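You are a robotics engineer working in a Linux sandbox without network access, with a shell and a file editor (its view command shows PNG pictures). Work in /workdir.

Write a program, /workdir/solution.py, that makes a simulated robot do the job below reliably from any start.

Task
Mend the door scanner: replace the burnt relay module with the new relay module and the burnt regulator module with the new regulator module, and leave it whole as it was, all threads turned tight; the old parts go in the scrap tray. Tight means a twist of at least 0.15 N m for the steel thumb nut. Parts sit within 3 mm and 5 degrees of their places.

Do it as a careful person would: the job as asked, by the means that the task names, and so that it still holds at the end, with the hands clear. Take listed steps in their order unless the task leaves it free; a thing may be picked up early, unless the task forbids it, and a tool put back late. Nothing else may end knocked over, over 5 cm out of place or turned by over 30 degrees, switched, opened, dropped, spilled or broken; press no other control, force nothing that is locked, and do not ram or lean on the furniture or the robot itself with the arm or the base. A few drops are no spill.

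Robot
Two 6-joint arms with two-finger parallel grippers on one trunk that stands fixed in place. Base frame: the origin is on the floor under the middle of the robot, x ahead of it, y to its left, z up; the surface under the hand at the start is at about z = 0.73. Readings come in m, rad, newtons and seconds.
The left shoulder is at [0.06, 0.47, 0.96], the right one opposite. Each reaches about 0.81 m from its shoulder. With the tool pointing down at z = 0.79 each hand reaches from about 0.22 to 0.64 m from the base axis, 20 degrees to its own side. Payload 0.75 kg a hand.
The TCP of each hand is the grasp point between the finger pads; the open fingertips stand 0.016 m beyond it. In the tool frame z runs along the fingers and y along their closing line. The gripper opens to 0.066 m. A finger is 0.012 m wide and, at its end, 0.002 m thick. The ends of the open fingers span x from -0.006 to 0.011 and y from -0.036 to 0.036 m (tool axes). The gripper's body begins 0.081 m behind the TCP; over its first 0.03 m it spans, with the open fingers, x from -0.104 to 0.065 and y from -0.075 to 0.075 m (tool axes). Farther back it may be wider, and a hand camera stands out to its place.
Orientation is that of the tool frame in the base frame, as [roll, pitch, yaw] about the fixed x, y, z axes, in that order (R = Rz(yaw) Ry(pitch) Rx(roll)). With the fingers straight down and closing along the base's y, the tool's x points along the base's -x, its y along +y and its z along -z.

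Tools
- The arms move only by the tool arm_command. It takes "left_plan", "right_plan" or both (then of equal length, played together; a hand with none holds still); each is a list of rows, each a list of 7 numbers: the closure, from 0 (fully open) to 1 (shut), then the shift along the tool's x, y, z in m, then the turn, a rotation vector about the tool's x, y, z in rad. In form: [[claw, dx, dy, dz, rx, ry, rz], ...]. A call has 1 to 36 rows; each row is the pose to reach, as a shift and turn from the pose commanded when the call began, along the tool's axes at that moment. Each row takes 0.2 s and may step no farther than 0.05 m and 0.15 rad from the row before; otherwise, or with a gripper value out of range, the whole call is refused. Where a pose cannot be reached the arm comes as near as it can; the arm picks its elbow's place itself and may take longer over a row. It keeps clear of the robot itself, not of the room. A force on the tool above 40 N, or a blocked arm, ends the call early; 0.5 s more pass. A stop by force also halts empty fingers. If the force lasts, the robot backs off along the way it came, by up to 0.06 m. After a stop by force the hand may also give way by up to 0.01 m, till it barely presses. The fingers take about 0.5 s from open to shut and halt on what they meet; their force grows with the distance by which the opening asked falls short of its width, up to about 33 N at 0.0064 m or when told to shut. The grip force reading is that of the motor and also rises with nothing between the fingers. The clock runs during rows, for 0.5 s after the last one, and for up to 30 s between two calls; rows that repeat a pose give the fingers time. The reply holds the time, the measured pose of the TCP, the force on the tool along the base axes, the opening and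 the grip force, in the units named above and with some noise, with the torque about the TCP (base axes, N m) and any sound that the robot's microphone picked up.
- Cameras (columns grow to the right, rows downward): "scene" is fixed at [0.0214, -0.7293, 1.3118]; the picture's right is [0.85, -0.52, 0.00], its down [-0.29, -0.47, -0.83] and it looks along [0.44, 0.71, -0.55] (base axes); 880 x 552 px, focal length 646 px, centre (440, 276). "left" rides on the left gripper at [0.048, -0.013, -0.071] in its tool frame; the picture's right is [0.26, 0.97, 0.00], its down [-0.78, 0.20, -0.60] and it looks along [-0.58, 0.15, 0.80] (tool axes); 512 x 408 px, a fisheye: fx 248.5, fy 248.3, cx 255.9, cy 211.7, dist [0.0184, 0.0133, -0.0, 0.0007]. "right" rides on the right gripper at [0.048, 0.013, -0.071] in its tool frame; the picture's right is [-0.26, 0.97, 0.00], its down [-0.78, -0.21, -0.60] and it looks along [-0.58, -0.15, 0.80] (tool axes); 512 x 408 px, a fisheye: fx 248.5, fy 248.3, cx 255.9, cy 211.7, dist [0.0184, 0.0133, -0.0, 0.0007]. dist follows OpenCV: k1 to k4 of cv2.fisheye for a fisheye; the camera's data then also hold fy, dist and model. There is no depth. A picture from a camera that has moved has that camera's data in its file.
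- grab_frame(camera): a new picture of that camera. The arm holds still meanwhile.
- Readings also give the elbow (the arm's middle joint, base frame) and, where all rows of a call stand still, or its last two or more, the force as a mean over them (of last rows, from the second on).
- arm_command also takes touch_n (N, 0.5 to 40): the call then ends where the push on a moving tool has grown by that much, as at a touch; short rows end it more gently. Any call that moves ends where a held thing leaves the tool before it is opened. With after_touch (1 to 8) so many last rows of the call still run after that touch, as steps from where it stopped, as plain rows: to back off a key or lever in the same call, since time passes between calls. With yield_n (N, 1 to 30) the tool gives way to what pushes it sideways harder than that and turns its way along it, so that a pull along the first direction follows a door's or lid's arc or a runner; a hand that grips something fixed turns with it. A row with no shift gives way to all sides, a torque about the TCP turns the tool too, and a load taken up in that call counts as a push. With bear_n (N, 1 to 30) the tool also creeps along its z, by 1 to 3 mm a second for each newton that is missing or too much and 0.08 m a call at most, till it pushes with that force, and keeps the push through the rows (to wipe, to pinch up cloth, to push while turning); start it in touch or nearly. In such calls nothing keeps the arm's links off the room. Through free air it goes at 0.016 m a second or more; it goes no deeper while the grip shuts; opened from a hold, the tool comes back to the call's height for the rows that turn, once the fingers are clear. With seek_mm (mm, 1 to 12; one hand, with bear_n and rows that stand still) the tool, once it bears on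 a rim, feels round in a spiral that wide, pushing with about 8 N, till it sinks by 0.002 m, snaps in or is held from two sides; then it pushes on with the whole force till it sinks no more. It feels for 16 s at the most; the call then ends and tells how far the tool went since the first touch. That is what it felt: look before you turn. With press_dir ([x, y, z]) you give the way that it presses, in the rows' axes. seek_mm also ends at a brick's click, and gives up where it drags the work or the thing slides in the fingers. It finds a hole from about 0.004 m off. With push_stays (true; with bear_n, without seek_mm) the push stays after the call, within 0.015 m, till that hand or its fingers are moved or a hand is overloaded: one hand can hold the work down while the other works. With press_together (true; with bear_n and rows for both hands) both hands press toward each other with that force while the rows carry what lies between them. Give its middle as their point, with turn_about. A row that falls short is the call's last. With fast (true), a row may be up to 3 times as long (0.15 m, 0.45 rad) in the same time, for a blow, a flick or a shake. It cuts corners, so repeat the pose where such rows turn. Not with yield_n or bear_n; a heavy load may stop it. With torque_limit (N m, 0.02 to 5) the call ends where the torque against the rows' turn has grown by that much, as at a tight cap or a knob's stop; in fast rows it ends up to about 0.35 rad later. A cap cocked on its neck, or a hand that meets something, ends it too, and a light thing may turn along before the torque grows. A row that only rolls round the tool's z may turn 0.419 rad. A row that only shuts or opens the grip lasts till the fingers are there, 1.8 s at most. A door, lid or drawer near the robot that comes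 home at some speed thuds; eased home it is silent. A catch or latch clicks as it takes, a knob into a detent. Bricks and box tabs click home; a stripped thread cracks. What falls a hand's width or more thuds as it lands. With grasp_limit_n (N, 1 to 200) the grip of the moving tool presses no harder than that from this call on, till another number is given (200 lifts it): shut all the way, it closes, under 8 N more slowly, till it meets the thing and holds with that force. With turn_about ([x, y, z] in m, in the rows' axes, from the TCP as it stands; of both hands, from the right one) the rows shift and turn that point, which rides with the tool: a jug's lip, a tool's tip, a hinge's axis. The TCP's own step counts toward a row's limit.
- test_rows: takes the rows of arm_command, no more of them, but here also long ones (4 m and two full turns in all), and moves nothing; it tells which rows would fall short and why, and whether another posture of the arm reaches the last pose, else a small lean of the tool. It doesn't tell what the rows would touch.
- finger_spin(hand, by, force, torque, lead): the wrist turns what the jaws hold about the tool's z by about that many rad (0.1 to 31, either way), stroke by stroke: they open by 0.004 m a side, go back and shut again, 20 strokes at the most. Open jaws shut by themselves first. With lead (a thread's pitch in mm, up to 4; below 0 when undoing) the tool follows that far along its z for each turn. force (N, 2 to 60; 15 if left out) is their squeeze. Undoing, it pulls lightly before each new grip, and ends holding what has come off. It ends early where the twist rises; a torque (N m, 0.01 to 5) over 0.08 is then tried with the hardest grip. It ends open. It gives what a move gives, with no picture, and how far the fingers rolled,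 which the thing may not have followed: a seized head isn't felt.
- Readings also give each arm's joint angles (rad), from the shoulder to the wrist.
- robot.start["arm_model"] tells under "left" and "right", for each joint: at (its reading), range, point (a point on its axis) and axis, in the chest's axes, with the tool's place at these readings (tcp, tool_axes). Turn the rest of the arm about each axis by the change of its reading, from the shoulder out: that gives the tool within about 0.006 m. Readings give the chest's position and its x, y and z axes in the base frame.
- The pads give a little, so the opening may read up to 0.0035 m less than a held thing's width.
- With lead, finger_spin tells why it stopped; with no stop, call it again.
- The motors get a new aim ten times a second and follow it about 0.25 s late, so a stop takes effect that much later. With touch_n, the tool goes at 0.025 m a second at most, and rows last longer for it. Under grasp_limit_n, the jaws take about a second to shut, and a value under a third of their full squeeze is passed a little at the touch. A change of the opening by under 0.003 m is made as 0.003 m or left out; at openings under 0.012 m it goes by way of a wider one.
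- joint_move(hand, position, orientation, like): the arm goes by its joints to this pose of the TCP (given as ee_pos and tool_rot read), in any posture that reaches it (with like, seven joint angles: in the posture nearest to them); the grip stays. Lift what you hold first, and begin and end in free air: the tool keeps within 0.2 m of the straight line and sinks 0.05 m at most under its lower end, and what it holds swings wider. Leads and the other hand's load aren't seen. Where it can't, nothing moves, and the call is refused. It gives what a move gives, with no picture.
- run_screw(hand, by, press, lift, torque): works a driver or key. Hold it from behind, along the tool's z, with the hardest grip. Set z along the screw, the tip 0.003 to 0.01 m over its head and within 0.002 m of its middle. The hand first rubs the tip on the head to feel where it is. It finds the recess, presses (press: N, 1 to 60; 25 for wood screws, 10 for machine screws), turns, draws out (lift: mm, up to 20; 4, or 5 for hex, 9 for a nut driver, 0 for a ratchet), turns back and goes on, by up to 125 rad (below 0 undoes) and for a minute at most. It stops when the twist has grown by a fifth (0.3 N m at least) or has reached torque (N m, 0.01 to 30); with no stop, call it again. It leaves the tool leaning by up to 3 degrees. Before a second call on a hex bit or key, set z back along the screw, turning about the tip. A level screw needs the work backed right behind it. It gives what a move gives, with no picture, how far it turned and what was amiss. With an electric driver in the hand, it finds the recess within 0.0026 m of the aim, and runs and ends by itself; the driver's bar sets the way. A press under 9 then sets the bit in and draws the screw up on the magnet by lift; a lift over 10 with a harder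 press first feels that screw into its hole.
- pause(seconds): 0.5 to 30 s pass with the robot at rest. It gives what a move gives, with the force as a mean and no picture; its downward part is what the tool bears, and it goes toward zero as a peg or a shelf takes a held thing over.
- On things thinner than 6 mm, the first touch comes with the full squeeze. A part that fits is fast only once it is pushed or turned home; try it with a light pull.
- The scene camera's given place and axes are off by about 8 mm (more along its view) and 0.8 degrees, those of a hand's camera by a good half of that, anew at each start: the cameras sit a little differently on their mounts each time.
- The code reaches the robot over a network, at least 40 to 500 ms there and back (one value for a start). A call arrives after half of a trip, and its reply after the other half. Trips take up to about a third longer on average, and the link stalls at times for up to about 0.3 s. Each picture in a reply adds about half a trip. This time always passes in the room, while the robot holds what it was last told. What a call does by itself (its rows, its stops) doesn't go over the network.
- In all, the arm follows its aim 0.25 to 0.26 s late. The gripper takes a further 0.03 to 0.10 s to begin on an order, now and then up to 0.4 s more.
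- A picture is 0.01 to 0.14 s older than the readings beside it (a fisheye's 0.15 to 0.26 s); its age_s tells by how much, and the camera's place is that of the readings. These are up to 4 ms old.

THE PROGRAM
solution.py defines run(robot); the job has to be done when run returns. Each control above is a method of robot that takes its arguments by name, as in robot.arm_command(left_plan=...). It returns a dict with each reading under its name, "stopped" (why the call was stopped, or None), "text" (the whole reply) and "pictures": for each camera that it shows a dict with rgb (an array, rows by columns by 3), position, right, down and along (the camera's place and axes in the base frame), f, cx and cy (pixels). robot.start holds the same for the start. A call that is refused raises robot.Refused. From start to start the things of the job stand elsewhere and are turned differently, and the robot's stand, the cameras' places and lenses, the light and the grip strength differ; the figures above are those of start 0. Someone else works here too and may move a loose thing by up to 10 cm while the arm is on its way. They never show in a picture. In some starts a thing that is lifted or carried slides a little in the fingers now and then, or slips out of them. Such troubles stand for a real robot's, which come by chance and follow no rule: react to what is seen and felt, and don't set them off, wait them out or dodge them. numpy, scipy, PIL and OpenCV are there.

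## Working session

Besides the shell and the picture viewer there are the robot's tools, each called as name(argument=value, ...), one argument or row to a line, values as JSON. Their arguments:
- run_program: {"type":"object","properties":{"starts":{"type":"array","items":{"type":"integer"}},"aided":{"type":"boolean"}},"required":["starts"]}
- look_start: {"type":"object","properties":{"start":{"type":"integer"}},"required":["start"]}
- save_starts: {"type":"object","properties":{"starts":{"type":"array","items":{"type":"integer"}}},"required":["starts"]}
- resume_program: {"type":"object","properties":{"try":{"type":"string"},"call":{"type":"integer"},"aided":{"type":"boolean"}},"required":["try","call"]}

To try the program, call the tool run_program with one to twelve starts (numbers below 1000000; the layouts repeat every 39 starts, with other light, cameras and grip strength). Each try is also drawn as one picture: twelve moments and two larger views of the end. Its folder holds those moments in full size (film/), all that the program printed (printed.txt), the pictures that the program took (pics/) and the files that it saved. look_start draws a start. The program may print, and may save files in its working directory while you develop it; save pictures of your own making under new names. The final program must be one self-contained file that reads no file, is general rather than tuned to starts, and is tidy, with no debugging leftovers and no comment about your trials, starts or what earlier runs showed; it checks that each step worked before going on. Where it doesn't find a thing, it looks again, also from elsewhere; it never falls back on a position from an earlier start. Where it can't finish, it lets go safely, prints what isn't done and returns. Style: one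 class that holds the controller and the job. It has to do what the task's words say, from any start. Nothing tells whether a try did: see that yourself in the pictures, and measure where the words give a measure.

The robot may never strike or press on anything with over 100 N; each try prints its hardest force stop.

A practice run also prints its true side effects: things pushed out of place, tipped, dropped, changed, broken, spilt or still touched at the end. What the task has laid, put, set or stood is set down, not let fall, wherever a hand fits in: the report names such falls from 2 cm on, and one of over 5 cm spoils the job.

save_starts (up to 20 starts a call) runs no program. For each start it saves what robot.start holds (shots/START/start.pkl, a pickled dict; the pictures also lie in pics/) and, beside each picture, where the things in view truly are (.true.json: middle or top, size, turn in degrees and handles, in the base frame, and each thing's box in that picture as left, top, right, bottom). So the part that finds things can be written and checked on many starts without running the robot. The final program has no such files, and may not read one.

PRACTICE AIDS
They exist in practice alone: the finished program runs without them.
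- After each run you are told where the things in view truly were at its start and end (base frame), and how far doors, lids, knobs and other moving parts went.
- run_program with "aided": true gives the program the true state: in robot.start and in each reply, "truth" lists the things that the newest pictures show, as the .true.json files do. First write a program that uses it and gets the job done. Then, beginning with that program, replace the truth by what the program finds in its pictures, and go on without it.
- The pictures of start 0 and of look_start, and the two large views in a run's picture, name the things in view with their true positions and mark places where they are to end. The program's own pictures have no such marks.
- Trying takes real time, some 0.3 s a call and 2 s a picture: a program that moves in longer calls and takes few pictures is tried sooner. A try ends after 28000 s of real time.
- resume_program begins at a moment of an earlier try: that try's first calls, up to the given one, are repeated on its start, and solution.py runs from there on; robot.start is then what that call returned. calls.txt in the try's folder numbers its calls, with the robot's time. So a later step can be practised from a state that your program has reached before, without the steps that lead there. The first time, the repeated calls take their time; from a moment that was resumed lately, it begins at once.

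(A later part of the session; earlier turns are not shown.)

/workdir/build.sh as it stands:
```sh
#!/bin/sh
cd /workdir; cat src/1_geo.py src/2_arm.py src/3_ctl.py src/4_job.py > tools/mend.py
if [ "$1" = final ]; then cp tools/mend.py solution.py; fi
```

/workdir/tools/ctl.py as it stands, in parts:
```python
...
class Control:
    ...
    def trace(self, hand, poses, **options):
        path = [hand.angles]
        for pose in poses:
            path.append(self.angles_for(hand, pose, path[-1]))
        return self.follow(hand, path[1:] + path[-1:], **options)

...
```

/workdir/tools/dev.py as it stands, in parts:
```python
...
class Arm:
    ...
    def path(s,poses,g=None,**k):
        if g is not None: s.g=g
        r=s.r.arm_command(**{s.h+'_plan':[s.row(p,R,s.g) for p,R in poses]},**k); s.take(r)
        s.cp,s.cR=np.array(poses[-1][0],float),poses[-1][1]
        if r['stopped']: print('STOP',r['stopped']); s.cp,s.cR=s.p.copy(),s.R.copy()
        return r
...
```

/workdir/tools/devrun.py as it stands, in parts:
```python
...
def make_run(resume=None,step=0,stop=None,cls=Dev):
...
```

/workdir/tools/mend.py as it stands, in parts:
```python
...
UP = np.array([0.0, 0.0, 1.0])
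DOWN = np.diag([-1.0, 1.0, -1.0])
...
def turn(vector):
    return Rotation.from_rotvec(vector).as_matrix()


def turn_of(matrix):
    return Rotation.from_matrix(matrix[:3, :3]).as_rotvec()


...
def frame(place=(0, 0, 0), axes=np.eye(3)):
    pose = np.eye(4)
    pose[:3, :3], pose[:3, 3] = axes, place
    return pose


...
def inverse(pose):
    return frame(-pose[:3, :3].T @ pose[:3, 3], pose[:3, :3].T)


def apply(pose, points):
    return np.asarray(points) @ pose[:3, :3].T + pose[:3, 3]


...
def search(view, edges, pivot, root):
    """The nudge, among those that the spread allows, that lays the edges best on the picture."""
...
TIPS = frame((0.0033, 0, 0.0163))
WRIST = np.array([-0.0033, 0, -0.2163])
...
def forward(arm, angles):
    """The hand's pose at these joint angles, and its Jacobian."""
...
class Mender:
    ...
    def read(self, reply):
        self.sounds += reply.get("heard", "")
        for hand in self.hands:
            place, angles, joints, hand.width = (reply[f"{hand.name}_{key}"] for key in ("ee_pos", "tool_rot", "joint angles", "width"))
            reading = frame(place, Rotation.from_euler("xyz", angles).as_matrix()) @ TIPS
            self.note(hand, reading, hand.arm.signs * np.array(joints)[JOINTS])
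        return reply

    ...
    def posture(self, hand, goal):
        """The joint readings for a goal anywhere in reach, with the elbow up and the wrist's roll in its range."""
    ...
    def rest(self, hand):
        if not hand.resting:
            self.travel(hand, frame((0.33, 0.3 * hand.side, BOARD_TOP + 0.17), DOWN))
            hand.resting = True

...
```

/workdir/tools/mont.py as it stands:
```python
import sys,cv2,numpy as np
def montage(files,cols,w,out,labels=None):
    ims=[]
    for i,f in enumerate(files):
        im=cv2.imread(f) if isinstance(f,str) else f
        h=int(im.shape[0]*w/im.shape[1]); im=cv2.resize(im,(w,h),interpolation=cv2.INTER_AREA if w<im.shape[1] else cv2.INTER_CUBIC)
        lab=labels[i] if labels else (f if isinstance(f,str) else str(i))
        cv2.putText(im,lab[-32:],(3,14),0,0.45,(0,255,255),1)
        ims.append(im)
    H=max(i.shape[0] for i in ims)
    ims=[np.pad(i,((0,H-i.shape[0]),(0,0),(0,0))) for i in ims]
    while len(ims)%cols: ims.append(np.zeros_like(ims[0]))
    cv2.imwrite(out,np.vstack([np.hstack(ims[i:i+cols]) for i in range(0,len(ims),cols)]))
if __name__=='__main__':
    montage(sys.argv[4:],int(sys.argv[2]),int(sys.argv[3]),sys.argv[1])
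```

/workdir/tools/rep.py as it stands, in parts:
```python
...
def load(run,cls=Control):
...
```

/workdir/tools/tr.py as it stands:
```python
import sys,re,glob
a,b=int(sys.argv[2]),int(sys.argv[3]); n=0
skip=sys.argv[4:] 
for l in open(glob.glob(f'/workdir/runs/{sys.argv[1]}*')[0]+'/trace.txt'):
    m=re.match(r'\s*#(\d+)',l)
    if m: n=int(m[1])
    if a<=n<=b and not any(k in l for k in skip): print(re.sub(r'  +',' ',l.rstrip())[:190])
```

```bash
cd /workdir && python3 tools/tr.py 032_start14 0 120 settle grip | cut -c1-175 | head -120
```

```text
#0 ===== STEP 0 survey [] t=0
#4 look_over left [0.4 0.2] 0.17 0
#6 guesses scanner 1.2s 0.78(474.2,43.3,-5.7|-1.0,t3) 0.15(635.1,-94.7,7.6|50.4,t2) 0.13(650.4,-14.9,-3.2|58.9,t1)
#6 see l scanner: ok 0.83 d[ 3.2 -3.4 -6. ][ 2.8 -1.3 -0.1] (471.0,35.1,0.0|0.5,t0) err[3. 0.1 0.5] dyaw 0.5 tilt 0
#6 guesses scrap tray 0.6s 0.42(207.7,-118.8,2.3|0.6,t1) 0.32(476.9,40.6,-3.3|0.7,t1) 0.16(205.0,15.8,2.4|-0.2,t0)
#6 look_over right [ 0.4 -0.2] 0.17 0
#9 guesses scrap tray 0.7s 0.82(369.3,-255.1,-3.2|-4.0,t2) 0.51(370.3,-234.2,-1.5|-4.4,t1) 0.37(365.5,-297.8,-2.6|-4.7,t0)
#9 see r scrap tray: ok 0.82 d[ 0.5 -0.9 -3.3][ 1.9 -0.3 -0.1] (367.3,-262.5,0.0|-3.6,t0) err[-11.7 2.5 0. ] dyaw -3.6 tilt 0
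#9 look_over left [0.5 0. 0.7] 0.15 0
#13 guesses scanner 1.3s 0.84(469.1,34.1,2.4|1.0,t0) 0.15(656.5,-100.2,-10.3|43.8,t5) 0.14(671.7,-8.1,-2.0|89.4,t0)
#13 see l scanner: ok 0.89 d[-1.9 -1. 2.3][ 0.1 -0.1 0.4] (470.0,33.8,0.0|0.2,t0) err[ 2. -1.2 0.5] dyaw 0.2 tilt 0
#13 look_over left [0.5 0. 0.7] 0.13 1.5
#15 see l scanner: ok 0.96 d[-0.5 -0.2 0.1][-0.1 -0. 0.1] (469.4,33.9,0.0|0.6,t0) err[ 1.4 -1.1 0.5] dyaw 0.6 tilt 0
#15 look_over left [0.5 0. 0.7] 0.13 -1.5
#18 see l scanner: ok 0.89 d[-0.4 0.3 -0.3][0.1 0.1 0. ] (469.0,33.8,0.0|0.8,t0) err[ 1. -1.2 0.5] dyaw 0.8 tilt 0
#18 look_over right [0.5 0. 0.7] 0.15 0
#23 guesses scanner 1.2s 0.76(468.9,33.6,0.1|-3.5,t1) 0.13(653.6,163.5,-4.3|-43.6,t2) 0.10(314.2,61.3,3.6|-3.5,t1)
#23 see r scanner: ok 0.84 d[ 0.1 -0.2 0. ][ 0.2 0.7 -4.3] (467.8,34.1,0.0|-1.5,t0) err[-0.2 -0.9 0.5] dyaw -1.5 tilt 0
#23 look_over right [0.5 0. 0.7] 0.13 1.5
#25 see r scanner: ok 0.87 d[-1.2 -0.4 0.4][-0. 0.2 -0.1] (468.3,33.6,0.0|-1.8,t0) err[ 0.3 -1.4 0.5] dyaw -1.8 tilt 0
#25 look_over right [0.5 0. 0.7] 0.13 -1.5
#28 see r scanner: ok 0.89 d[-0.3 0.4 0. ][ 0. -0.1 -0. ] (468.3,33.7,0.0|-1.8,t0) err[ 0.3 -1.3 0.5] dyaw -1.8 tilt 0
#28 ===== STEP 1 bring_scanner [] t=48
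#28 look_over left [0.4 0.2] 0.17 0
#32 guesses new relay 15.9s 0.74(309.3,130.6,1.8|155.3,t1) 0.62(310.5,129.8,1.8|-24.1,t12) 0.47(309.2,130.7,21.7|-77.0,t177) 0.43(309.3,130.6,21.4|125.7,t177)
#32 inspect new relay (309.3,130.6,1.8|155.3,t1)
#32 look_over left [0.3 0.1 0.8] 0.07415559844034067 -1.2
#34 look_over left [0.3 0.1 0.8] 0.07415559844034067 1.2
#36 see l left: NO 0.56 d[-0. 0. -0.][-0. 0. -0.] (309.8,130.2,72.3|-81.8,t180)
#36 guesses new relay 5.1s 0.87(308.0,129.3,1.6|155.4,t0) 0.77(310.3,128.2,2.1|-25.1,t20) 0.75(309.8,128.5,2.3|-24.7,t14) 0.67(305.7,124.7,6.3|153.9,t20)
#36 trial 0.95 0.96 r0.78 r0.79 misfit 1.6 (308.1,129.2,1.6|155.3,t0)
#36 trial 0.69 0.49 r0.78 r0.76 misfit 0.5 (310.3,128.3,1.8|-25.1,t19)
#36 trial 0.74 0.64 r0.77 r0.77 misfit 0.7 (309.9,128.4,2.3|-24.6,t15)
#36 trial 0.88 0.95 r0.78 r0.79 misfit 1.5 (306.6,127.2,1.8|155.7,t1)
#36 guesses new relay 5.3s 0.87(306.8,127.3,1.6|155.7,t0) 0.72(308.6,126.6,2.8|-24.0,t14) 0.68(308.2,130.5,1.8|155.4,t15) 0.62(309.6,128.7,4.4|-25.5,t17)
#36 trial 0.96 0.95 r0.78 r0.79 misfit 1.5 (307.6,128.5,1.6|155.4,t0)
#36 trial 0.63 0.76 r0.76 r0.77 misfit 1.0 (309.3,127.7,2.6|-24.5,t15)
#36 trial 0.69 0.47 r0.63 r0.63 misfit 2.2 (308.0,129.6,2.4|155.3,t12)
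#36 trial 0.62 0.75 r0.77 r0.77 misfit 1.0 (309.8,128.5,2.7|-24.6,t15)
#36 inspected new relay True (308.1,129.2,1.6|155.3,t0) None err[2.1 3.2 1.5] dyaw -1.7 tilt 0
#36 guesses new regulator 16.2s 0.29(312.7,136.7,29.4|155.1,t0) 0.28(313.9,136.5,30.4|-25.3,t8) 0.23(242.4,-68.5,10.0|-0.5,t95) 0.22(243.1,-69.0,16.8|135.3,t178)
#36 look_over right [ 0.4 -0.2] 0.17 0
#40 guesses new regulator 16.9s 0.43(393.8,-200.2,42.7|-92.0,t96) 0.43(393.1,-201.2,41.0|88.0,t94) 0.42(347.8,-200.2,42.8|89.5,t97) 0.41(347.5,-200.1,42.7|-91.0,t97)
#40 look_over left [0.4 0.3] 0.17 0
#43 guesses new regulator 16.3s 0.82(307.1,314.6,-3.4|-102.7,t19) 0.49(302.8,316.6,20.3|-166.7,t178) 0.48(303.3,315.7,-0.8|76.2,t2) 0.39(307.2,315.4,15.9|-102.1,t107)
#43 inspect new regulator (307.1,314.6,-3.4|-102.7,t19)
#43 look_over left [0.3 0.3 0.7] 0.06945251277040364 -1.2
#45 look_over left [0.3 0.3 0.7] 0.06945251277040364 1.2
#47 guesses new regulator 5.1s 0.63(306.5,313.6,-3.0|-102.1,t20) 0.60(306.5,312.6,0.0|-103.5,t25) 0.43(306.5,314.2,-0.3|77.3,t31) 0.42(304.6,315.0,-5.2|80.8,t6)
#47 trial 0.76 0.88 r0.50 r0.78 misfit 7.8 (306.6,313.6,-3.3|-102.3,t21)
#47 trial 0.78 0.87 r0.50 r0.78 misfit 7.7 (306.6,313.4,-3.2|-102.3,t21)
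#47 trial 0.57 0.38 r0.34 r0.46 misfit 10.5 (306.6,314.7,-4.0|77.5,t30)
#47 trial 0.54 0.32 r0.32 r0.30 misfit 6.5 (304.7,315.8,-6.1|80.9,t11)
#47 guesses new regulator 5.2s 0.78(306.9,313.8,-1.0|-100.8,t25) 0.76(306.0,312.6,-4.8|-104.2,t16) 0.51(307.6,324.4,-2.6|-103.1,t47) 0.49(307.4,314.7,0.7|80.6,t28)
#47 trial 0.87 0.76 r0.50 r0.78 misfit 7.7 (306.7,313.6,-3.2|-102.3,t21)
#47 trial 0.88 0.76 r0.49 r0.78 misfit 7.9 (306.5,313.3,-3.4|-102.4,t21)
#47 trial 0.47 0.24 r0.22 r0.55 misfit 9.7 (307.6,324.2,-4.6|-105.5,t46)
#47 trial 0.47 0.49 r0.31 r0.45 misfit 9.1 (307.1,313.8,-2.7|78.9,t24)
#47 inspected new regulator True (306.6,313.4,-3.2|-102.3,t21) None err[8.4 4.2 1.1] dyaw -2.3 tilt 21
#47 put_aside new relay
#47 plan new relay 304 goals 0.1s left w16 o36 grasp[ 2. 0. 13.] at(306.2,129.8,14.7|81.1,t180) goal(333.3,203.7,0.0|0.0,t0) hand(335.3,203.7,13.0|0.0,t180)
#47 pick new relay
#50 see l new relay: ok 0.78 d[-0.1 0. 0. ][0. 0. 0.] (307.9,129.0,1.7|155.4,t0) err[1.9 3. 1.6] dyaw -1.6 tilt 0
#52 see l new relay: ok 0.85 d[-0.1 -0.2 0.2][-0. 0. -0.1] (307.8,128.8,1.7|155.3,t0) err[1.8 2.8 1.6] dyaw -1.7 tilt 0
#59 set_down left new relay (333.3,203.7,0.0|0.0,t0)
#63 see l new relay: ok 0.91 d[-0.1 -0.3 -0.3][0.1 0.1 0. ] (333.2,202.8,12.5|-0.2,t0) err[4.2 2.8 1.4] dyaw -2.2 tilt 0
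#65 release left new relay None (332.3,204.5,0.0|0.2,t0)
#69 see l new relay: ok 0.94 d[ 0.2 -0.4 1.7][ 0. -0. -0.] (332.4,204.4,0.0|0.3,t0) err[ 4.4 2.4 -0.1] dyaw -1.7 tilt 0
#69 put_aside new regulator
#69 plan new regulator 326 goals 0.1s left w15 o35 grasp[ 2. 1.1 13.6] at(302.4,312.5,7.8|-21.5,t178) goal(403.3,213.7,0.0|0.0,t0) hand(405.3,214.9,13.6|90.0,t157)
#69 pick new regulator
#71 see l new regulator: ok 0.53 d[-0.2 -0.2 0.1][ 0. -0.1 0. ] (306.3,313.6,-5.2|-102.2,t21) err[ 8.1 4.5 -1. ] dyaw -2.2 tilt 21
#73 see l new regulator: ok 0.73 d[-0. -0.2 -0. ][ 0.1 -0.2 -0.1] (306.3,313.4,-5.2|-102.3,t21) err[ 8.1 4.3 -1. ] dyaw -2.3 tilt 21
#77 set_down left new regulator (403.3,213.7,0.0|0.0,t0)
#80 see l new regulator: ok 0.82 d[-0.1 -1.1 -0.3][0.2 0.2 0.1] (403.0,212.2,16.3|0.2,t0) err[4. 0.2 0.3] dyaw -1.8 tilt 1
#82 release left new regulator None (402.5,214.1,0.0|0.2,t0)
#86 see l new regulator: ok 0.9 d[ 0. -0.5 0.2][-0.1 0. 0. ] (402.5,213.9,0.0|0.2,t0) err[4.5 0.9 0. ] dyaw -1.8 tilt 0
#86 plan scanner 1 goals 0.0s left w58 o66 grasp[-0. -1.2 38.1] at(467.5,33.6,38.1|-91.7,t166) goal(375.0,0.0,0.0|0.0,t0) hand(375.0,-1.2,38.1|-90.0,t166)
#86 pick scanner
#90 see l scanner: ok 0.92 d[-0.5 -0.5 -0. ][-0.1 -0.1 -0.2] (467.1,34.5,0.0|-1.8,t0) err[-0.9 -0.5 0.5] dyaw -1.8 tilt 0
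#92 see l scanner: ok 0.93 d[ 0. -0.6 0.3][-0.1 -0. -0. ] (467.1,34.2,0.0|-1.8,t0) err[-0.9 -0.8 0.5] dyaw -1.8 tilt 0
#101 set_down left scanner (375.0,0.0,0.0|0.0,t0)
#104 see l scanner: ok 0.88 d[ 0.1 -1.6 1.9][-1.1 -0.1 -0.1] (383.3,5.4,0.3|0.0,t0) err[-1.8 1.5 -0.2] dyaw -2.0 tilt 0
#107 release left scanner None (375.1,1.0,0.0|-0.2,t0)
#111 see l scanner: ok 0.95 d[ 0.4 -0. 0.2][-0.2 -0. 0.1] (375.2,1.1,0.0|-0.2,t0) err[-2.8 1.1 0.5] dyaw -2.2 tilt 0
#111 ===== STEP 2 f [] t=247
#111 free_hands
The scanner is mended.
```

```bash
cd /workdir && python3 tools/tr.py 032_start18 26 49 | cut -c1-175; python3 tools/tr.py 032_start16 56 80 | cut -c1-175
```

```text
#28 see r scanner: ok 0.92 d[0.3 0.3 0.1][ 0.1 -0.1 -0.1] (469.2,33.3,0.0|-0.0,t0) err[ 1.2 -1.7 0.5] dyaw -0.0 tilt 0
#28 ===== STEP 1 bring_scanner [] t=55
#28 look_over left [0.4 0.2] 0.17 0
#32 guesses new relay 15.7s 0.84(290.7,155.4,5.0|162.7,t106) 0.63(292.4,156.3,7.4|-18.3,t102) 0.45(290.2,156.2,19.5|-58.6,t179) 0.42(289.9,156.4,21.9|70.4,t179)
#32 inspect new relay (290.7,155.4,5.0|162.7,t106)
#32 look_over left [0.3 0.2 0.7] 0.06254399272034528 -1.2
#34 look_over left [0.3 0.2 0.7] 0.06254399272034528 1.2
#36 see l left: NO 0.57 d[-0. 0. -0.][-0. 0. -0.] (282.1,157.7,61.8|7.5,t180)
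#36 guesses new relay 5.3s 0.37(284.8,153.4,15.5|162.9,t99) 0.37(285.0,155.0,12.9|-22.1,t97) 0.35(286.3,152.2,27.2|0.1,t126) 0.30(288.5,148.5,20.1|-171.4,t135)
#36 trial 0.38 0.74 r0.31 r0.66 misfit 2.5 (286.8,154.5,8.1|162.2,t107)
#36 trial 0.41 0.30 r0.32 r0.59 misfit 0.3 (287.1,155.8,7.5|-27.5,t105)
#36 trial 0.24 0.06 r0.47 r0.21 misfit 17.5 (286.5,152.6,25.4|0.1,t124)
#36 trial 0.17 0.74 r0.40 r0.67 misfit 1.6 (288.2,153.6,7.4|163.2,t108)
#36 guesses new relay 5.4s 0.70(288.3,153.8,8.1|162.2,t108) 0.70(288.3,153.8,8.0|162.3,t108) 0.51(290.6,155.3,14.4|-36.4,t119) 0.49(288.5,154.9,9.7|-13.4,t107)
#36 trial 0.74 0.51 r0.38 r0.67 misfit 1.6 (288.4,155.3,7.5|161.8,t108)
#36 trial 0.74 0.51 r0.38 r0.67 misfit 1.6 (288.4,155.3,7.5|161.8,t108)
#36 trial 0.51 0.32 r0.43 r0.64 misfit 0.2 (290.3,155.8,8.2|-30.3,t117)
#36 trial 0.44 0.34 r0.38 r0.62 misfit 1.9 (288.5,155.1,7.3|-19.0,t108)
#36 inspected new relay True (288.4,155.3,7.5|161.8,t108) None err[-0.5 -1.8 1.8] dyaw -4.2 tilt 107
#36 guesses new regulator 16.2s 0.82(427.1,273.8,1.1|170.6,t2) 0.57(426.9,273.3,2.1|-10.4,t2) 0.49(425.1,272.4,23.8|164.9,t178) 0.48(424.9,272.5,23.9|16.7,t178)
#36 inspect new regulator (427.1,273.8,1.1|170.6,t2)
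#36 look_over left [0.4 0.3 0.8] 0.07037074604527499 -1.2
#39 look_over left [0.4 0.3 0.8] 0.07037074604527499 1.2
#41 guesses new regulator 5.5s 0.87(425.1,273.5,2.9|170.6,t0) 0.66(423.7,267.0,8.4|169.5,t21) 0.60(425.4,274.2,2.2|-9.6,t7) 0.54(432.1,270.2,6.6|159.6,t36)
#41 trial 0.93 0.97 r0.81 r0.81 misfit 3.1 (425.2,273.5,3.1|170.7,t0)
#41 trial 0.70 0.76 r0.74 r0.72 misfit 0.5 (424.4,270.0,3.7|169.9,t13)
#41 trial 0.64 0.74 r0.53 r0.49 misfit 0.8 (425.4,273.8,3.1|-9.6,t7)
#41 trial 0.43 0.30 r0.67 r0.54 misfit 2.3 (431.8,270.4,6.0|160.1,t31)
#41 guesses new regulator 5.5s 0.89(425.7,273.7,3.5|170.6,t1) 0.74(426.5,278.5,5.2|171.0,t15) 0.64(425.7,273.8,3.6|-9.3,t1) 0.61(428.1,273.3,5.7|-8.9,t19)
#41 trial 0.97 0.93 r0.81 r0.81 misfit 3.0 (425.5,273.5,3.1|170.6,t0)
#41 trial 0.80 0.77 r0.78 r0.79 misfit 0.7 (425.8,276.0,3.4|171.1,t9)
#41 trial 0.79 0.62 r0.51 r0.49 misfit 3.0 (425.5,273.6,3.1|-9.3,t1)
#41 trial 0.63 0.60 r0.62 r0.62 misfit 1.6 (427.6,273.0,4.5|-9.3,t16)
#41 inspected new regulator True (425.5,273.5,3.1|170.6,t0) None err[ 0.4 -1.4 3.1] dyaw -0.4 tilt 0
#41 put_aside new relay
#41 plan new relay 284 goals 0.1s left w48 o66 grasp[4.3 0. 6.3] at(284.2,156.9,1.5|-6.5,t132) goal(332.1,203.3,1.5|0.0,t13) hand(337.8,203.3,6.6|-180.0,t134)
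#41 pick new relay
#45 see l new relay: ok 0.64 d[-3.4 0.1 -0.7][ 0.3 1.1 -0.2] (288.4,154.7,6.2|162.1,t108) err[-0.6 -2.4 0.6] dyaw -3.9 tilt 107
#47 see l new relay: NO 0.26 d[-0.5 0. -0.4][ 0. -0.1 -0.4] (288.4,154.7,6.2|162.1,t108) err[ 0.4 -2.4 0.6] dyaw -2.9 tilt 112
#47 see l new relay: NO 0.31 d[-1.5 -0. -0.1][-0.1 0. -2.9] (288.4,154.7,6.2|162.1,t108) err[ 0.4 -2.4 0.6] dyaw -2.9 tilt 112
#47 lose new relay
Trouble: the new relay isn't where it was
#47 free_hands
#48 grip l 66 () -> 65.0
Trouble: row 1 steps farther than a row can; nothing moved
#48 free_hands
#49 grip l 66 () -> 65.3
Trouble: row 1 steps farther than a row can; nothing moved
#49 free_hands
#56 release left new relay None (378.9,216.5,0.0|0.1,t0)
#58 grip l 65 () -> 64.8
#60 see l new relay: ok 0.93 d[-0.6 0.1 1.3][-0. 0.1 1.4] (379.1,216.5,0.0|1.0,t0) err[ 1.1 -0.5 -0.1] dyaw -3.0 tilt 0
#60 plan scanner 1 goals 0.0s left w58 o66 grasp[-0. -1.2 38.1] at(463.0,29.0,38.1|-92.8,t166) goal(375.0,0.0,0.0|0.0,t0) hand(375.0,-1.2,38.1|-90.0,t166)
#60 pick scanner
#65 see l scanner: ok 0.96 d[-0.1 0.2 0.2][-0.1 -0. -0.1] (462.7,30.6,0.0|-2.8,t0) err[-5.3 -4.4 0.5] dyaw -2.8 tilt 0
#67 see l scanner: ok 0.96 d[ 0. -0.3 0.3][-0.1 -0. 0. ] (462.7,30.5,0.0|-2.8,t0) err[-5.3 -4.5 0.5] dyaw -2.8 tilt 0
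Trouble: something is in the way of the left hand
#71 free_hands
#72 grip l 66 () -> 65.0
#77 match new relay 0.90 (380.2,217.1,0.1|1.1,t0) err[ 1.1 -0.5 -0.1] dyaw -3.0 tilt 0
#77 match new regulator 0.86 (389.6,350.1,1.3|-51.4,t0) err[8.5 0.2 1.1] dyaw -2.5 tilt 0
#77 plan scanner 1 goals 0.0s left w58 o66 grasp[-0. -1.2 38.1] at(462.6,29.3,38.1|-92.8,t166) goal(375.0,0.0,0.0|0.0,t0) hand(375.0,-1.2,38.1|-90.0,t166)
#77 pick scanner
#80 see l scanner: ok 0.95 d[ 0.2 0.1 -0. ][-0. -0.1 0. ] (462.7,30.5,0.0|-2.8,t0) err[-5.3 -4.5 0.5] dyaw -2.8 tilt 0
```

```bash
cd /workdir && cat tools/jl.py; python3 tools/jl.py 032_start18 42 50; python3 tools/jl.py 032_start16 66 72; python3 tools/rp.py 032_start18 3 34:new\ relay 36:new\ relay 45 47 34 36
```

```text
import sys,pickle,glob,numpy as np
np.set_printoptions(precision=3,suppress=True,linewidth=220)
L=pickle.load(open(glob.glob(f'/workdir/runs/{sys.argv[1]}*')[0]+'/log.pkl','rb'))
for n in range(int(sys.argv[2]),int(sys.argv[3])+1):
    name,k,r=L[n]
    if name!='arm_command': print(n,name,k); continue
    h='left' if 'left_plan' in k else 'right'; p=k[h+'_plan']
    print(n,h[0],len(p),np.array(p[-1]),{a:b for a,b in k.items() if 'plan' not in a and a!='fast'},'ee',np.array(r[h+'_ee_pos']),'q',np.array(r[h+'_joint angles'])[[0,1,3,4,5,6]],'F',r[h+'_wrist_force'],'Tz',r[h+'_wrist_torque'][2],'w',r[h+'_width'],(r['stopped'] or '')[:30])
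42 l 6 [ 0.    -0.052 -0.078  0.014 -0.336  0.274 -0.641] {} ee [0.345 0.221 0.814] q [ 0.918  0.41   1.953 -0.496  0.918  0.276] F [2.9, -3.6, -2.0] Tz 0.08 w 0.066 
43 l 6 [ 0.     0.018 -0.082 -0.021 -0.175 -0.421 -0.602] {} ee [0.273 0.189 0.806] q [ 1.3    0.389  2.213 -1.051  0.846  1.684] F [0.9, -3.9, -3.1] Tz 0.08 w 0.066 
44 l 5 [ 0.     0.02  -0.023 -0.022  0.198 -0.171 -0.315] {} ee [0.273 0.19  0.806] q [ 1.3    0.389  2.215 -1.054  0.846  1.684] F [1.3, -3.4, -2.3] Tz 0.11 w 0.066 
45 grab_frame {'camera': 'left'}
46 l 6 [0.    0.028 0.001 0.035 0.001 0.042 0.035] {} ee [0.283 0.206 0.777] q [ 1.251  0.473  2.225 -1.117  0.806  1.702] F [0.4, -0.2, 9.5] Tz 0.07 w 0.0648 
47 grab_frame {'camera': 'left'}
48 l 2 [ 0. -0.  0. -0.  0.  0.  0.] {'grasp_limit_n': 200} ee [0.283 0.206 0.777] q [ 1.251  0.473  2.227 -1.119  0.803  1.705] F [0.9, -0.2, 7.5] Tz 0.09 w 0.065 
49 l 2 [ 0. -0.  0. -0.  0.  0.  0.] {'grasp_limit_n': 200} ee [0.283 0.206 0.777] q [ 1.251  0.473  2.227 -1.119  0.803  1.707] F [0.5, -0.4, 8.6] Tz 0.1 w 0.0653 
50 l 2 [ 0. -0.  0. -0.  0.  0.  0.] {'grasp_limit_n': 200} ee [0.283 0.206 0.777] q [ 1.253  0.471  2.227 -1.121  0.801  1.707] F [0.4, -0.7, 7.9] Tz 0.07 w 0.0653 
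66 l 3 [ 0.    -0.007 -0.005  0.023 -0.005 -0.01   0.014] {} ee [0.467 0.034 0.818] q [ 0.782  0.911  0.942  0.129  1.117 -0.93 ] F [-4.0, 4.7, 1.0] Tz -0.07 w 0.0648 
67 grab_frame {'camera': 'left'}
68 l 4 [ 0.     0.    -0.001  0.022 -0.001 -0.002  0.   ] {} ee [0.467 0.029 0.796] q [ 0.785  0.958  0.927  0.134  1.084 -0.93 ] F [-2.1, 3.1, 1.9] Tz -0.01 w 0.0648 
69 l 2 [ 0.     0.004  0.001 -0.009  0.001  0.01  -0.006] {} ee [0.466 0.032 0.794] q [ 0.784  0.958  0.929  0.129  1.096 -0.932] F [3.9, -3.1, -0.9] Tz 0.0 w 0.0648 
70 l 2 [ 0.    -0.009  0.002 -0.004 -0.015 -0.021  0.001] {} ee [0.468 0.03  0.796] q [ 0.784  0.958  0.923  0.131  1.091 -0.923] F [0.1, -0.9, -1.3] Tz -0.07 w 0.0648 
71 l 2 [ 0.     0.005 -0.005  0.004  0.017  0.016  0.007] {} ee [0.463 0.034 0.791] q [ 0.785  0.958  0.941  0.131  1.094 -0.932] F [-0.4, 0.4, -3.2] Tz 0.02 w 0.0653 
72 l 2 [ 0. -0.  0. -0.  0.  0.  0.] {'grasp_limit_n': 200} ee [0.463 0.034 0.791] q [ 0.785  0.956  0.941  0.131  1.098 -0.932] F [0.2, 1.5, -2.6] Tz 0.06 w 0.065 
```

View /workdir/view/m1.png

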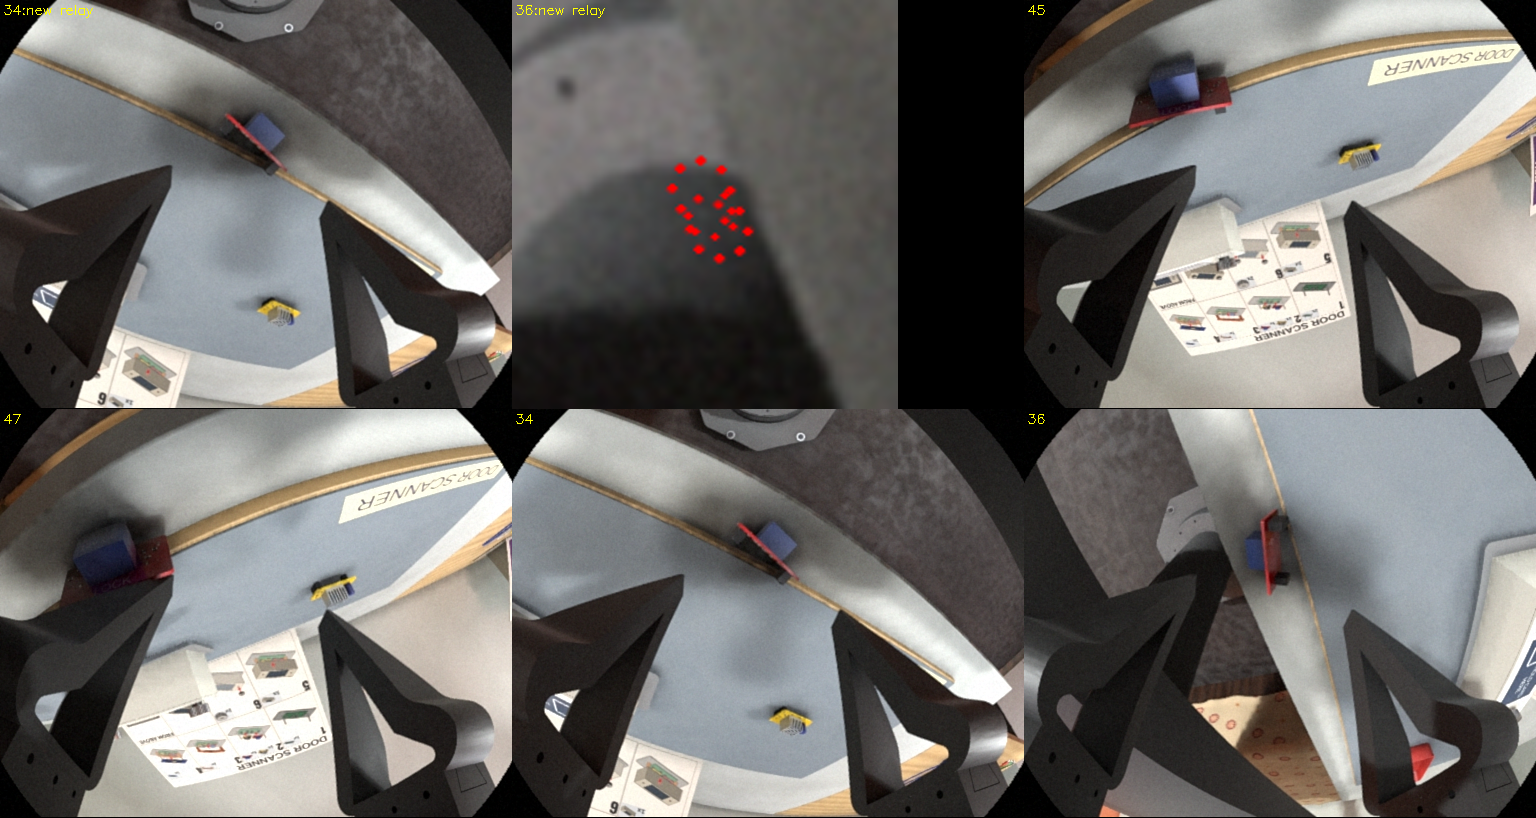

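```bash
cd /workdir && ls runs/032_start18 | head -20; sed -n 42,50p runs/032_start18/calls.txt | cut -c1-400; python3 - <<'X'
import pickle
L=pickle.load(open('/workdir/runs/032_start18/log.pkl','rb'))
print({k:v for k,v in L[43][2].items() if k not in('truth','pictures')})
import numpy as np
np.set_printoptions(precision=3,suppress=True)
print(np.array(L[43][1]['left_plan']))
print(np.array(L[44][1]['left_plan']))
X
```

```text
calls.txt
film
film.png
log.pkl
pics
printed.txt
snaps.pkl
solution.py
steps.pkl
trace.txt
42 137.1 s arm_command
43 139.1 s arm_command
44 140.1 s arm_command
45 140.5 s grab_frame
46 142.6 s arm_command
47 143.0 s grab_frame
48 144.6 s arm_command
49 146.2 s arm_command
50 147.9 s arm_command
{'stopped': None, 'time_s': 139.1, 'left_ee_pos': [0.2725, 0.1894, 0.8057], 'left_tool_rot': [2.637, 0.52, 2.543], 'left_wrist_force': [0.9, -3.9, -3.1], 'left_wrist_torque': [0.06, -0.04, 0.08], 'left_width': 0.066, 'left_grip_force': 0.0, 'left_joint angles': [1.3, 0.389, 0.0, 2.213, -1.051, 0.846, 1.684], 'left_elbow': [0.1049, 0.3068, 1.2151], 'left hand out of reach, approached as far as the arm can': "row 6 (row 6: the arm would meet the robot's body; short by 0.004 m and 0.035 rad)", 'right_ee_pos': [0.3316, -0.2989, 0.9315], 'right_tool_rot': [3.126, 0.009, -3.14], 'right_wrist_force': [0.1, -0.6, -1.0], 'right_wrist_torque': [0.02, -0.03, -0.01], 'right_width': 0.066, 'right_grip_force': 0.0, 'right_joint angles': [0.557, -0.038, 0.0, 2.061, 0.01, 1.105, 0.55], 'right_elbow': [0.1007, -0.4449, 1.262], "left joints allow a turn about the tool's z of": [0.175, 0.0], 'chest position': [0.0001, 0.0, 0.96], 'chest axes': [[1.0, 0.0, 0.0], [0.0, 1.0, 0.0], [0.0, 0.0, 1.0]]}
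[[ 0.     0.002 -0.015 -0.004 -0.068 -0.031 -0.106]
 [ 0.     0.005 -0.029 -0.007 -0.127 -0.082 -0.21 ]
 [ 0.     0.008 -0.043 -0.011 -0.17  -0.151 -0.313]
 [ 0.     0.011 -0.056 -0.014 -0.194 -0.234 -0.412]
 [ 0.     0.015 -0.069 -0.018 -0.196 -0.325 -0.509]
 [ 0.     0.018 -0.082 -0.021 -0.175 -0.421 -0.602]]
[[ 0.     0.007 -0.008 -0.007  0.047 -0.071 -0.106]
 [ 0.     0.014 -0.016 -0.015  0.114 -0.13  -0.211]
 [ 0.     0.018 -0.021 -0.019  0.171 -0.161 -0.284]
 [ 0.     0.02  -0.023 -0.022  0.198 -0.171 -0.315]
 [ 0.     0.02  -0.023 -0.022  0.198 -0.171 -0.315]]
```

```bash
cd /workdir && cat > tools/tq.py <<'X'
import sys,glob,pickle,re,numpy as np
out=[]
for pat in sys.argv[1:]:
  for d in sorted(glob.glob(f'/workdir/runs/{pat}*')):
    try: L=pickle.load(open(d+'/log.pkl','rb'))
    except Exception: continue
    short=[(n,v[:70]) for n in L for k,v in L[n][2].items() if 'out of reach' in k]
    res=[]
    stops=[n for n in sorted(L) if 'torque_limit' in L[n][1] and L[n][2].get('stopped')]
    for n in stops:
        h='left' if 'left_plan' in L[n][1] else 'right'
        m=n+1; closed=0; tz=[]
        while m in L:
            name,k,r=L[m]
            if name=='arm_command' and h+'_plan' in k:
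                c=k[h+'_plan'][-1][0]
                if c>0.99 and m>n+2: closed=1; tz.append(r[h+'_wrist_torque'][2])
                elif closed: break
            m+=1
        res.append(f"{h[0]} stop {L[n][2][h+'_wrist_torque'][2]:.2f} n{len(tz)} max {max(tz,default=0):.2f}")
    print(d.split('/')[-1],res,short[:3],len(short))
X
python3 tools/tq.py 027 028 029 030 032
```

```text
027_start1 ['l stop -0.14 n5 max 0.28', 'r stop -0.06 n4 max 0.33'] [] 0
027_start3 ['l stop -0.11 n4 max 0.21', 'r stop -0.19 n5 max 0.29'] [] 0
027_start5 ['l stop -0.08 n6 max 0.30', 'r stop -0.07 n4 max 0.33'] [] 0
027_start6 ['l stop -0.11 n6 max 0.26', 'r stop -0.14 n3 max 0.29'] [] 0
027_start7 [] [(772, 'row 1 (row 1: joint 2 at its end (1 is at the shoulder); short by 0.01'), (776, 'row 1 (row 1: joint 2 at its end (1 is at the shoulder); short by 0.00'), (791, 'row 1 (row 1: joint 2 at its end (1 is at the shoulder); short by 0.01')] 3
027_start8 ['l stop -0.16 n6 max 0.37', 'r stop -0.22 n4 max 0.29'] [] 0
028_start10 ['l stop -0.18 n7 max 0.29', 'r stop -0.04 n3 max 0.29'] [] 0
028_start11 ['l stop -0.04 n5 max 0.29', 'r stop -0.08 n3 max 0.29'] [] 0
028_start12 ['l stop -0.11 n6 max 0.33', 'r stop -0.04 n11 max 0.30'] [] 0
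028_start13 ['l stop -0.07 n7 max 0.34', 'r stop -0.13 n4 max 0.30'] [] 0
028_start15 ['l stop -0.05 n4 max 0.24', 'r stop 0.00 n3 max 0.29'] [] 0
028_start17 ['l stop -0.15 n4 max 0.24', 'r stop -0.15 n3 max 0.35'] [] 0
028_start19 ['l stop -0.10 n3 max 0.24', 'r stop -0.15 n3 max 0.31'] [] 0
028_start20 ['l stop -0.10 n4 max 0.29', 'r stop -0.22 n3 max 0.15'] [] 0
028_start21 ['l stop -0.20 n8 max 0.26', 'r stop -0.16 n4 max 0.33'] [] 0
028_start22 ['l stop -0.11 n3 max 0.19', 'r stop -0.13 n4 max 0.30'] [] 0
028_start24 [] [] 0
028_start9 ['l stop -0.06 n6 max 0.27', 'r stop -0.13 n4 max 0.28'] [] 0
029_start25 [] [] 0
029_start26 ['l stop -0.04 n5 max 0.27', 'r stop -0.08 n3 max 0.24'] [] 0
029_start27 ['l stop -0.09 n3 max 0.23', 'r stop -0.03 n4 max 0.35'] [] 0
029_start28 [] [] 0
029_start29 ['l stop -0.08 n3 max 0.29', 'r stop -0.19 n3 max 0.35'] [] 0
029_start30 ['l stop -0.12 n4 max 0.30', 'r stop -0.14 n4 max 0.28'] [] 0
029_start31 [] [] 0
030_start32 ['l stop -0.05 n4 max 0.30', 'r stop -0.16 n3 max 0.29'] [] 0
030_start33 ['l stop -0.10 n3 max 0.22', 'r stop -0.11 n4 max 0.27'] [] 0
030_start34 ['l stop -0.09 n5 max 0.24', 'r stop -0.14 n4 max 0.27'] [] 0
030_start35 ['l stop -0.09 n9 max 0.33', 'r stop -0.10 n4 max 0.33'] [] 0
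030_start36 ['l stop -0.06 n4 max 0.37', 'r stop -0.02 n8 max 0.27'] [] 0
030_start37 ['l stop -0.13 n5 max 0.25', 'r stop -0.16 n4 max 0.32'] [] 0
030_start38 ['l stop -0.21 n4 max 0.27', 'r stop -0.13 n6 max 0.27'] [] 0
032_start14 [] [] 0
032_start16 [] [] 0
032_start18 [] [(43, "row 6 (row 6: the arm would meet the robot's body; short by 0.004 m an"), (44, "row 1 (row 1: the arm would meet the robot's body; short by 0.012 m an"), (46, "row 5 (row 5: the arm would meet the robot's body; short by 0.006 m an")] 3
```

```bash
cd /workdir && python3 - <<'X'
import sys,glob,pickle,re,numpy as np
for d in ['028_start20','028_start22','027_start3','028_start12','030_start36','030_start33']:
    L=pickle.load(open(f'runs/{d}/log.pkl','rb'))
    stops=[n for n in sorted(L) if 'torque_limit' in L[n][1] and L[n][2].get('stopped')]
    for n in stops:
        h='left' if 'left_plan' in L[n][1] else 'right'
        m=n; closed=0; o=[]
        while m in L:
            name,k,r=L[m]
            if name=='arm_command' and h+'_plan' in k:
                c=k[h+'_plan'][-1][0]
                o.append(f"{'C' if c>.99 else 'o'}{k[h+'_plan'][-1][6]:+.3f}>{r[h+'_joint angles'][6]:.3f}:{r[h+'_wrist_torque'][2]:.2f}")
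                if c>0.99 and m>n+2: closed=1
                elif closed: break
            m+=1
        print(d,h[0],r[h+'_grip_force'],L[n][2][h+'_grip_force'],' '.join(o))
print(L[n][2]['stopped'])
X
```

```text
028_start20 l 0.0 28.7 C+2.616>-1.611:-0.10 o+0.000>-1.607:0.01 o-2.636>1.014:-0.03 o+0.014>1.011:0.02 o+0.005>1.011:-0.03 o+0.004>1.011:-0.03 o-0.003>1.007:0.02 o+0.001>1.005:0.08 C+0.000>1.004:0.02 C+0.025>0.995:0.16 C+0.037>0.972:0.26 C+0.030>0.944:0.29 o+0.000>0.915:0.04
028_start20 r 0.0 29.2 C+2.617>1.723:-0.22 o+0.000>1.702:-0.04 o-2.732>-1.030:0.02 o+0.018>-1.023:0.02 o+0.015>-1.009:0.05 o-0.003>-1.002:-0.03 o+0.001>-1.000:-0.04 o+0.006>-1.000:-0.04 o-0.003>-1.000:-0.03 o+0.000>-1.000:0.00 C+0.000>-1.000:-0.01 C+0.027>-0.986:0.15 C+0.041>-0.948:0.15 o+0.000>-0.918:0.00
028_start22 l 0.0 33.0 C+2.615>-1.473:-0.11 o+0.000>-1.466:-0.05 o-2.498>1.011:-0.02 o+0.008>1.012:0.05 o+0.008>1.009:0.02 C+0.000>1.012:-0.01 C+0.018>1.009:0.13 C+0.033>0.981:0.19 o+0.000>0.956:0.00
028_start22 r 0.1 33.0 C+2.616>1.536:-0.13 o+0.000>1.517:-0.01 o-2.544>-1.007:-0.01 o+0.009>-1.007:0.04 o+0.010>-1.000:0.01 o+0.005>-0.997:0.05 o+0.001>-0.997:-0.02 C+0.000>-0.995:0.07 C+0.039>-0.977:0.22 C+0.040>-0.946:0.27 C+0.045>-0.904:0.30 o+0.000>-0.874:0.01
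027_start3 l 0.1 30.9 C+2.619>-1.393:-0.11 o+0.000>-1.384:-0.02 o-2.415>1.018:0.00 o+0.013>1.018:0.01 o+0.007>1.004:0.00 C+0.000>1.004:0.02 C+0.021>0.998:0.09 C+0.034>0.974:0.21 C+0.033>0.944:0.20 o+0.000>0.920:-0.01
027_start3 r 0.0 30.9 C+2.617>1.648:-0.19 o+0.000>1.634:-0.02 o-2.655>-1.011:-0.02 o+0.012>-1.005:-0.04 o+0.008>-1.004:-0.05 o+0.003>-1.002:0.06 o+0.003>-1.002:0.01 o+0.003>-1.002:0.06 o+0.002>-0.991:0.03 o-0.007>-0.991:-0.01 C+0.000>-0.998:0.01 C+0.037>-0.977:0.17 C+0.047>-0.939:0.22 C+0.041>-0.904:0.29 C+0.041>-0.864:0.22 o+0.000>-0.838:0.06
028_start12 l 0.0 32.8 C+2.616>-1.445:-0.11 o+0.000>-1.436:0.02 o-2.468>1.018:0.06 o+0.011>1.014:0.04 o+0.006>1.014:0.01 o-0.001>1.014:-0.02 o+0.001>1.014:0.01 o+0.002>1.014:0.05 o+0.002>1.012:0.03 o+0.002>1.004:0.00 C+0.000>1.004:0.03 C+0.026>0.997:0.18 C+0.031>0.969:0.28 C+0.036>0.939:0.26 C+0.030>0.915:0.33 C+0.030>0.885:0.30 o+0.000>0.881:0.00
028_start12 r 0.0 33.1 C+2.613>1.765:-0.04 o+0.000>1.763:0.02 o-2.771>-0.984:0.01 o+0.006>-0.986:-0.04 o+0.005>-0.988:-0.04 o-0.001>-0.988:-0.06 C+0.000>-0.990:-0.04 C+0.047>-0.956:0.12 C+0.037>-0.904:0.02 C+0.046>-0.876:0.09 C+0.033>-0.840:0.15 C+0.046>-0.806:0.24 C+0.042>-0.766:0.21 C+0.041>-0.730:0.24 C+0.040>-0.682:0.19 C+0.040>-0.654:0.30 C+0.040>-0.621:0.30 o+0.000>-0.586:0.01
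030_start36 l 0.1 32.8 C+2.619>-1.475:-0.06 o+0.000>-1.470:-0.05 o-2.488>1.009:-0.03 o+0.011>1.009:0.03 o+0.005>1.002:0.00 o+0.002>0.997:0.04 o-0.009>1.000:-0.04 C+0.000>1.002:0.02 C+0.039>0.998:0.26 C+0.030>0.981:0.36 C+0.030>0.956:0.37 o-0.000>0.915:0.05
030_start36 r 0.1 32.1 C+2.616>1.777:-0.02 o+0.000>1.777:0.01 o-2.782>-0.991:0.01 o+0.010>-0.988:0.06 o-0.008>-0.997:0.01 C+0.000>-0.997:-0.03 C+0.037>-0.972:0.14 C+0.043>-0.925:0.10 C+0.040>-0.876:0.02 C+0.042>-0.843:0.07 C+0.044>-0.813:0.19 C+0.041>-0.782:0.17 C+0.041>-0.749:0.27 o+0.000>-0.716:0.02
030_start33 l 0.1 33.0 C+2.618>-1.349:-0.10 o+0.000>-1.339:-0.02 o-2.366>1.014:0.05 o+0.006>1.014:0.03 o+0.003>1.014:0.02 o+0.007>1.004:-0.01 o-0.001>1.000:0.06 C+0.000>1.002:0.06 C+0.034>0.998:0.17 C+0.030>0.974:0.22 o+0.000>0.970:0.03
030_start33 r 0.0 33.5 C+2.618>1.340:-0.11 o+0.000>1.328:-0.03 o-2.345>-1.004:0.03 o+0.007>-1.005:-0.02 o+0.008>-1.005:0.04 o+0.006>-0.998:0.01 o+0.003>-0.993:0.02 o+0.001>-0.986:-0.03 o-0.007>-0.991:-0.03 C+0.000>-0.995:0.04 C+0.040>-0.976:0.15 C+0.041>-0.944:0.25 C+0.043>-0.904:0.27 o+0.000>-0.901:0.03
stopped in row 11 (right hand): the torque grew by the amount asked; the commanded pose is now the measured one
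```

```bash
cd /workdir && python3 - <<'X'
import glob,re,numpy as np
M=[]
for f in glob.glob('runs/02[789]*/trace.txt')+glob.glob('runs/030*/trace.txt'):
    for l in open(f):
        m=re.search(r'#(\d+).*settle (\w) (\d+) calls miss\[(.*?)\]',l)
        if m:
            v=np.array(m[4].split(),float); M.append((np.linalg.norm(v),int(m[3]),f,m[1]))
a=np.array([m[0] for m in M]); print(len(a),np.percentile(a,[50,90,99,99.9]))
for m in sorted(M,reverse=True)[:25]: print(round(m[0],1),*m[1:],end=' | ')
print(np.bincount([m[1] for m in M]))
X
cat > tools/exp2.py <<'X'
from devrun import *
class Exp(Dev):
    def mend(s):
        L,R=s.hands
        s.rest(R); s.rest(L)
        r=s.robot.last
        def test(pose):
            q=s.posture(L,pose)
            cmds=[forward(L.arm,a)[0] for a in np.linspace(L.angles,q,9)[1:]]
            steps=[TIPS@inverse(L.command)@c@inverse(TIPS) for c in cmds]
            rows=[[0.,*map(float,st[:3,3]),*map(float,turn_of(st))] for st in steps]
            r=s.robot._r.test_rows(left_plan=rows)
            return {k:v for k,v in r.items() if not k.startswith(('left_','right_','chest','truth'))}
        for yaw in (0,np.pi/2,-np.pi/2,np.pi):
          for lean in (0.8,-0.8):
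            g=frame((0.28,0.157,0.745),turn(yaw*UP)@turn((0,lean,0))@DOWN)
            s.troubles.append(f"{yaw:.1f} {lean} wrist {apply(g,WRIST)*1e3} "+str(test(g))[:420])
        r=s.read(s.robot.pause(seconds=0.5))
        s.troubles.append(str({k:v for k,v in r.items() if 'left' in k}))
        r2=s.read(s.robot.joint_move(hand='left',position=r['left_ee_pos'],orientation=r['left_tool_rot'],like=r['left_joint angles']))
        s.troubles.append(str({k:v for k,v in r2.items() if 'left' in k or k in('text','time_s')}))
X
./build.sh; cat > solution.py <<'X'
import sys; sys.path.insert(0,'/workdir/tools')
from exp2 import *
run=make_run(cls=Exp)
X
```

```text
2542 [0.78102497 1.42828569 2.51268475 8.4903441 ]
168.4 8 runs/027_start7/trace.txt 805 | 10.4 8 runs/027_start7/trace.txt 797 | 8.9 7 runs/030_start33/trace.txt 338 | 8.1 8 runs/027_start7/trace.txt 777 | 7.5 7 runs/027_start7/trace.txt 510 | 6.5 8 runs/029_start31/trace.txt 357 | 4.9 7 runs/030_start36/trace.txt 170 | 4.4 7 runs/029_start27/trace.txt 450 | 4.4 8 runs/027_start7/trace.txt 596 | 3.9 8 runs/027_start7/trace.txt 577 | 3.9 8 runs/029_start31/trace.txt 365 | 3.4 8 runs/028_start15/trace.txt 640 | 3.0 8 runs/030_start36/trace.txt 658 | 3.0 7 runs/028_start9/trace.txt 509 | 3.0 7 runs/027_start6/trace.txt 90 | 2.7 8 runs/029_start29/trace.txt 566 | 2.7 2 runs/027_start6/trace.txt 338 | 2.7 8 runs/028_start11/trace.txt 350 | 2.7 7 runs/028_start19/trace.txt 556 | 2.7 7 runs/027_start8/trace.txt 312 | 2.7 7 runs/027_start3/trace.txt 296 | 2.7 8 runs/030_start34/trace.txt 517 | 2.6 1 runs/029_start30/trace.txt 40 | 2.6 8 runs/030_start35/trace.txt 426 | 2.6 8 runs/030_start34/trace.txt 343 | [312 864 504 298 181  87  65 128 103]
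```

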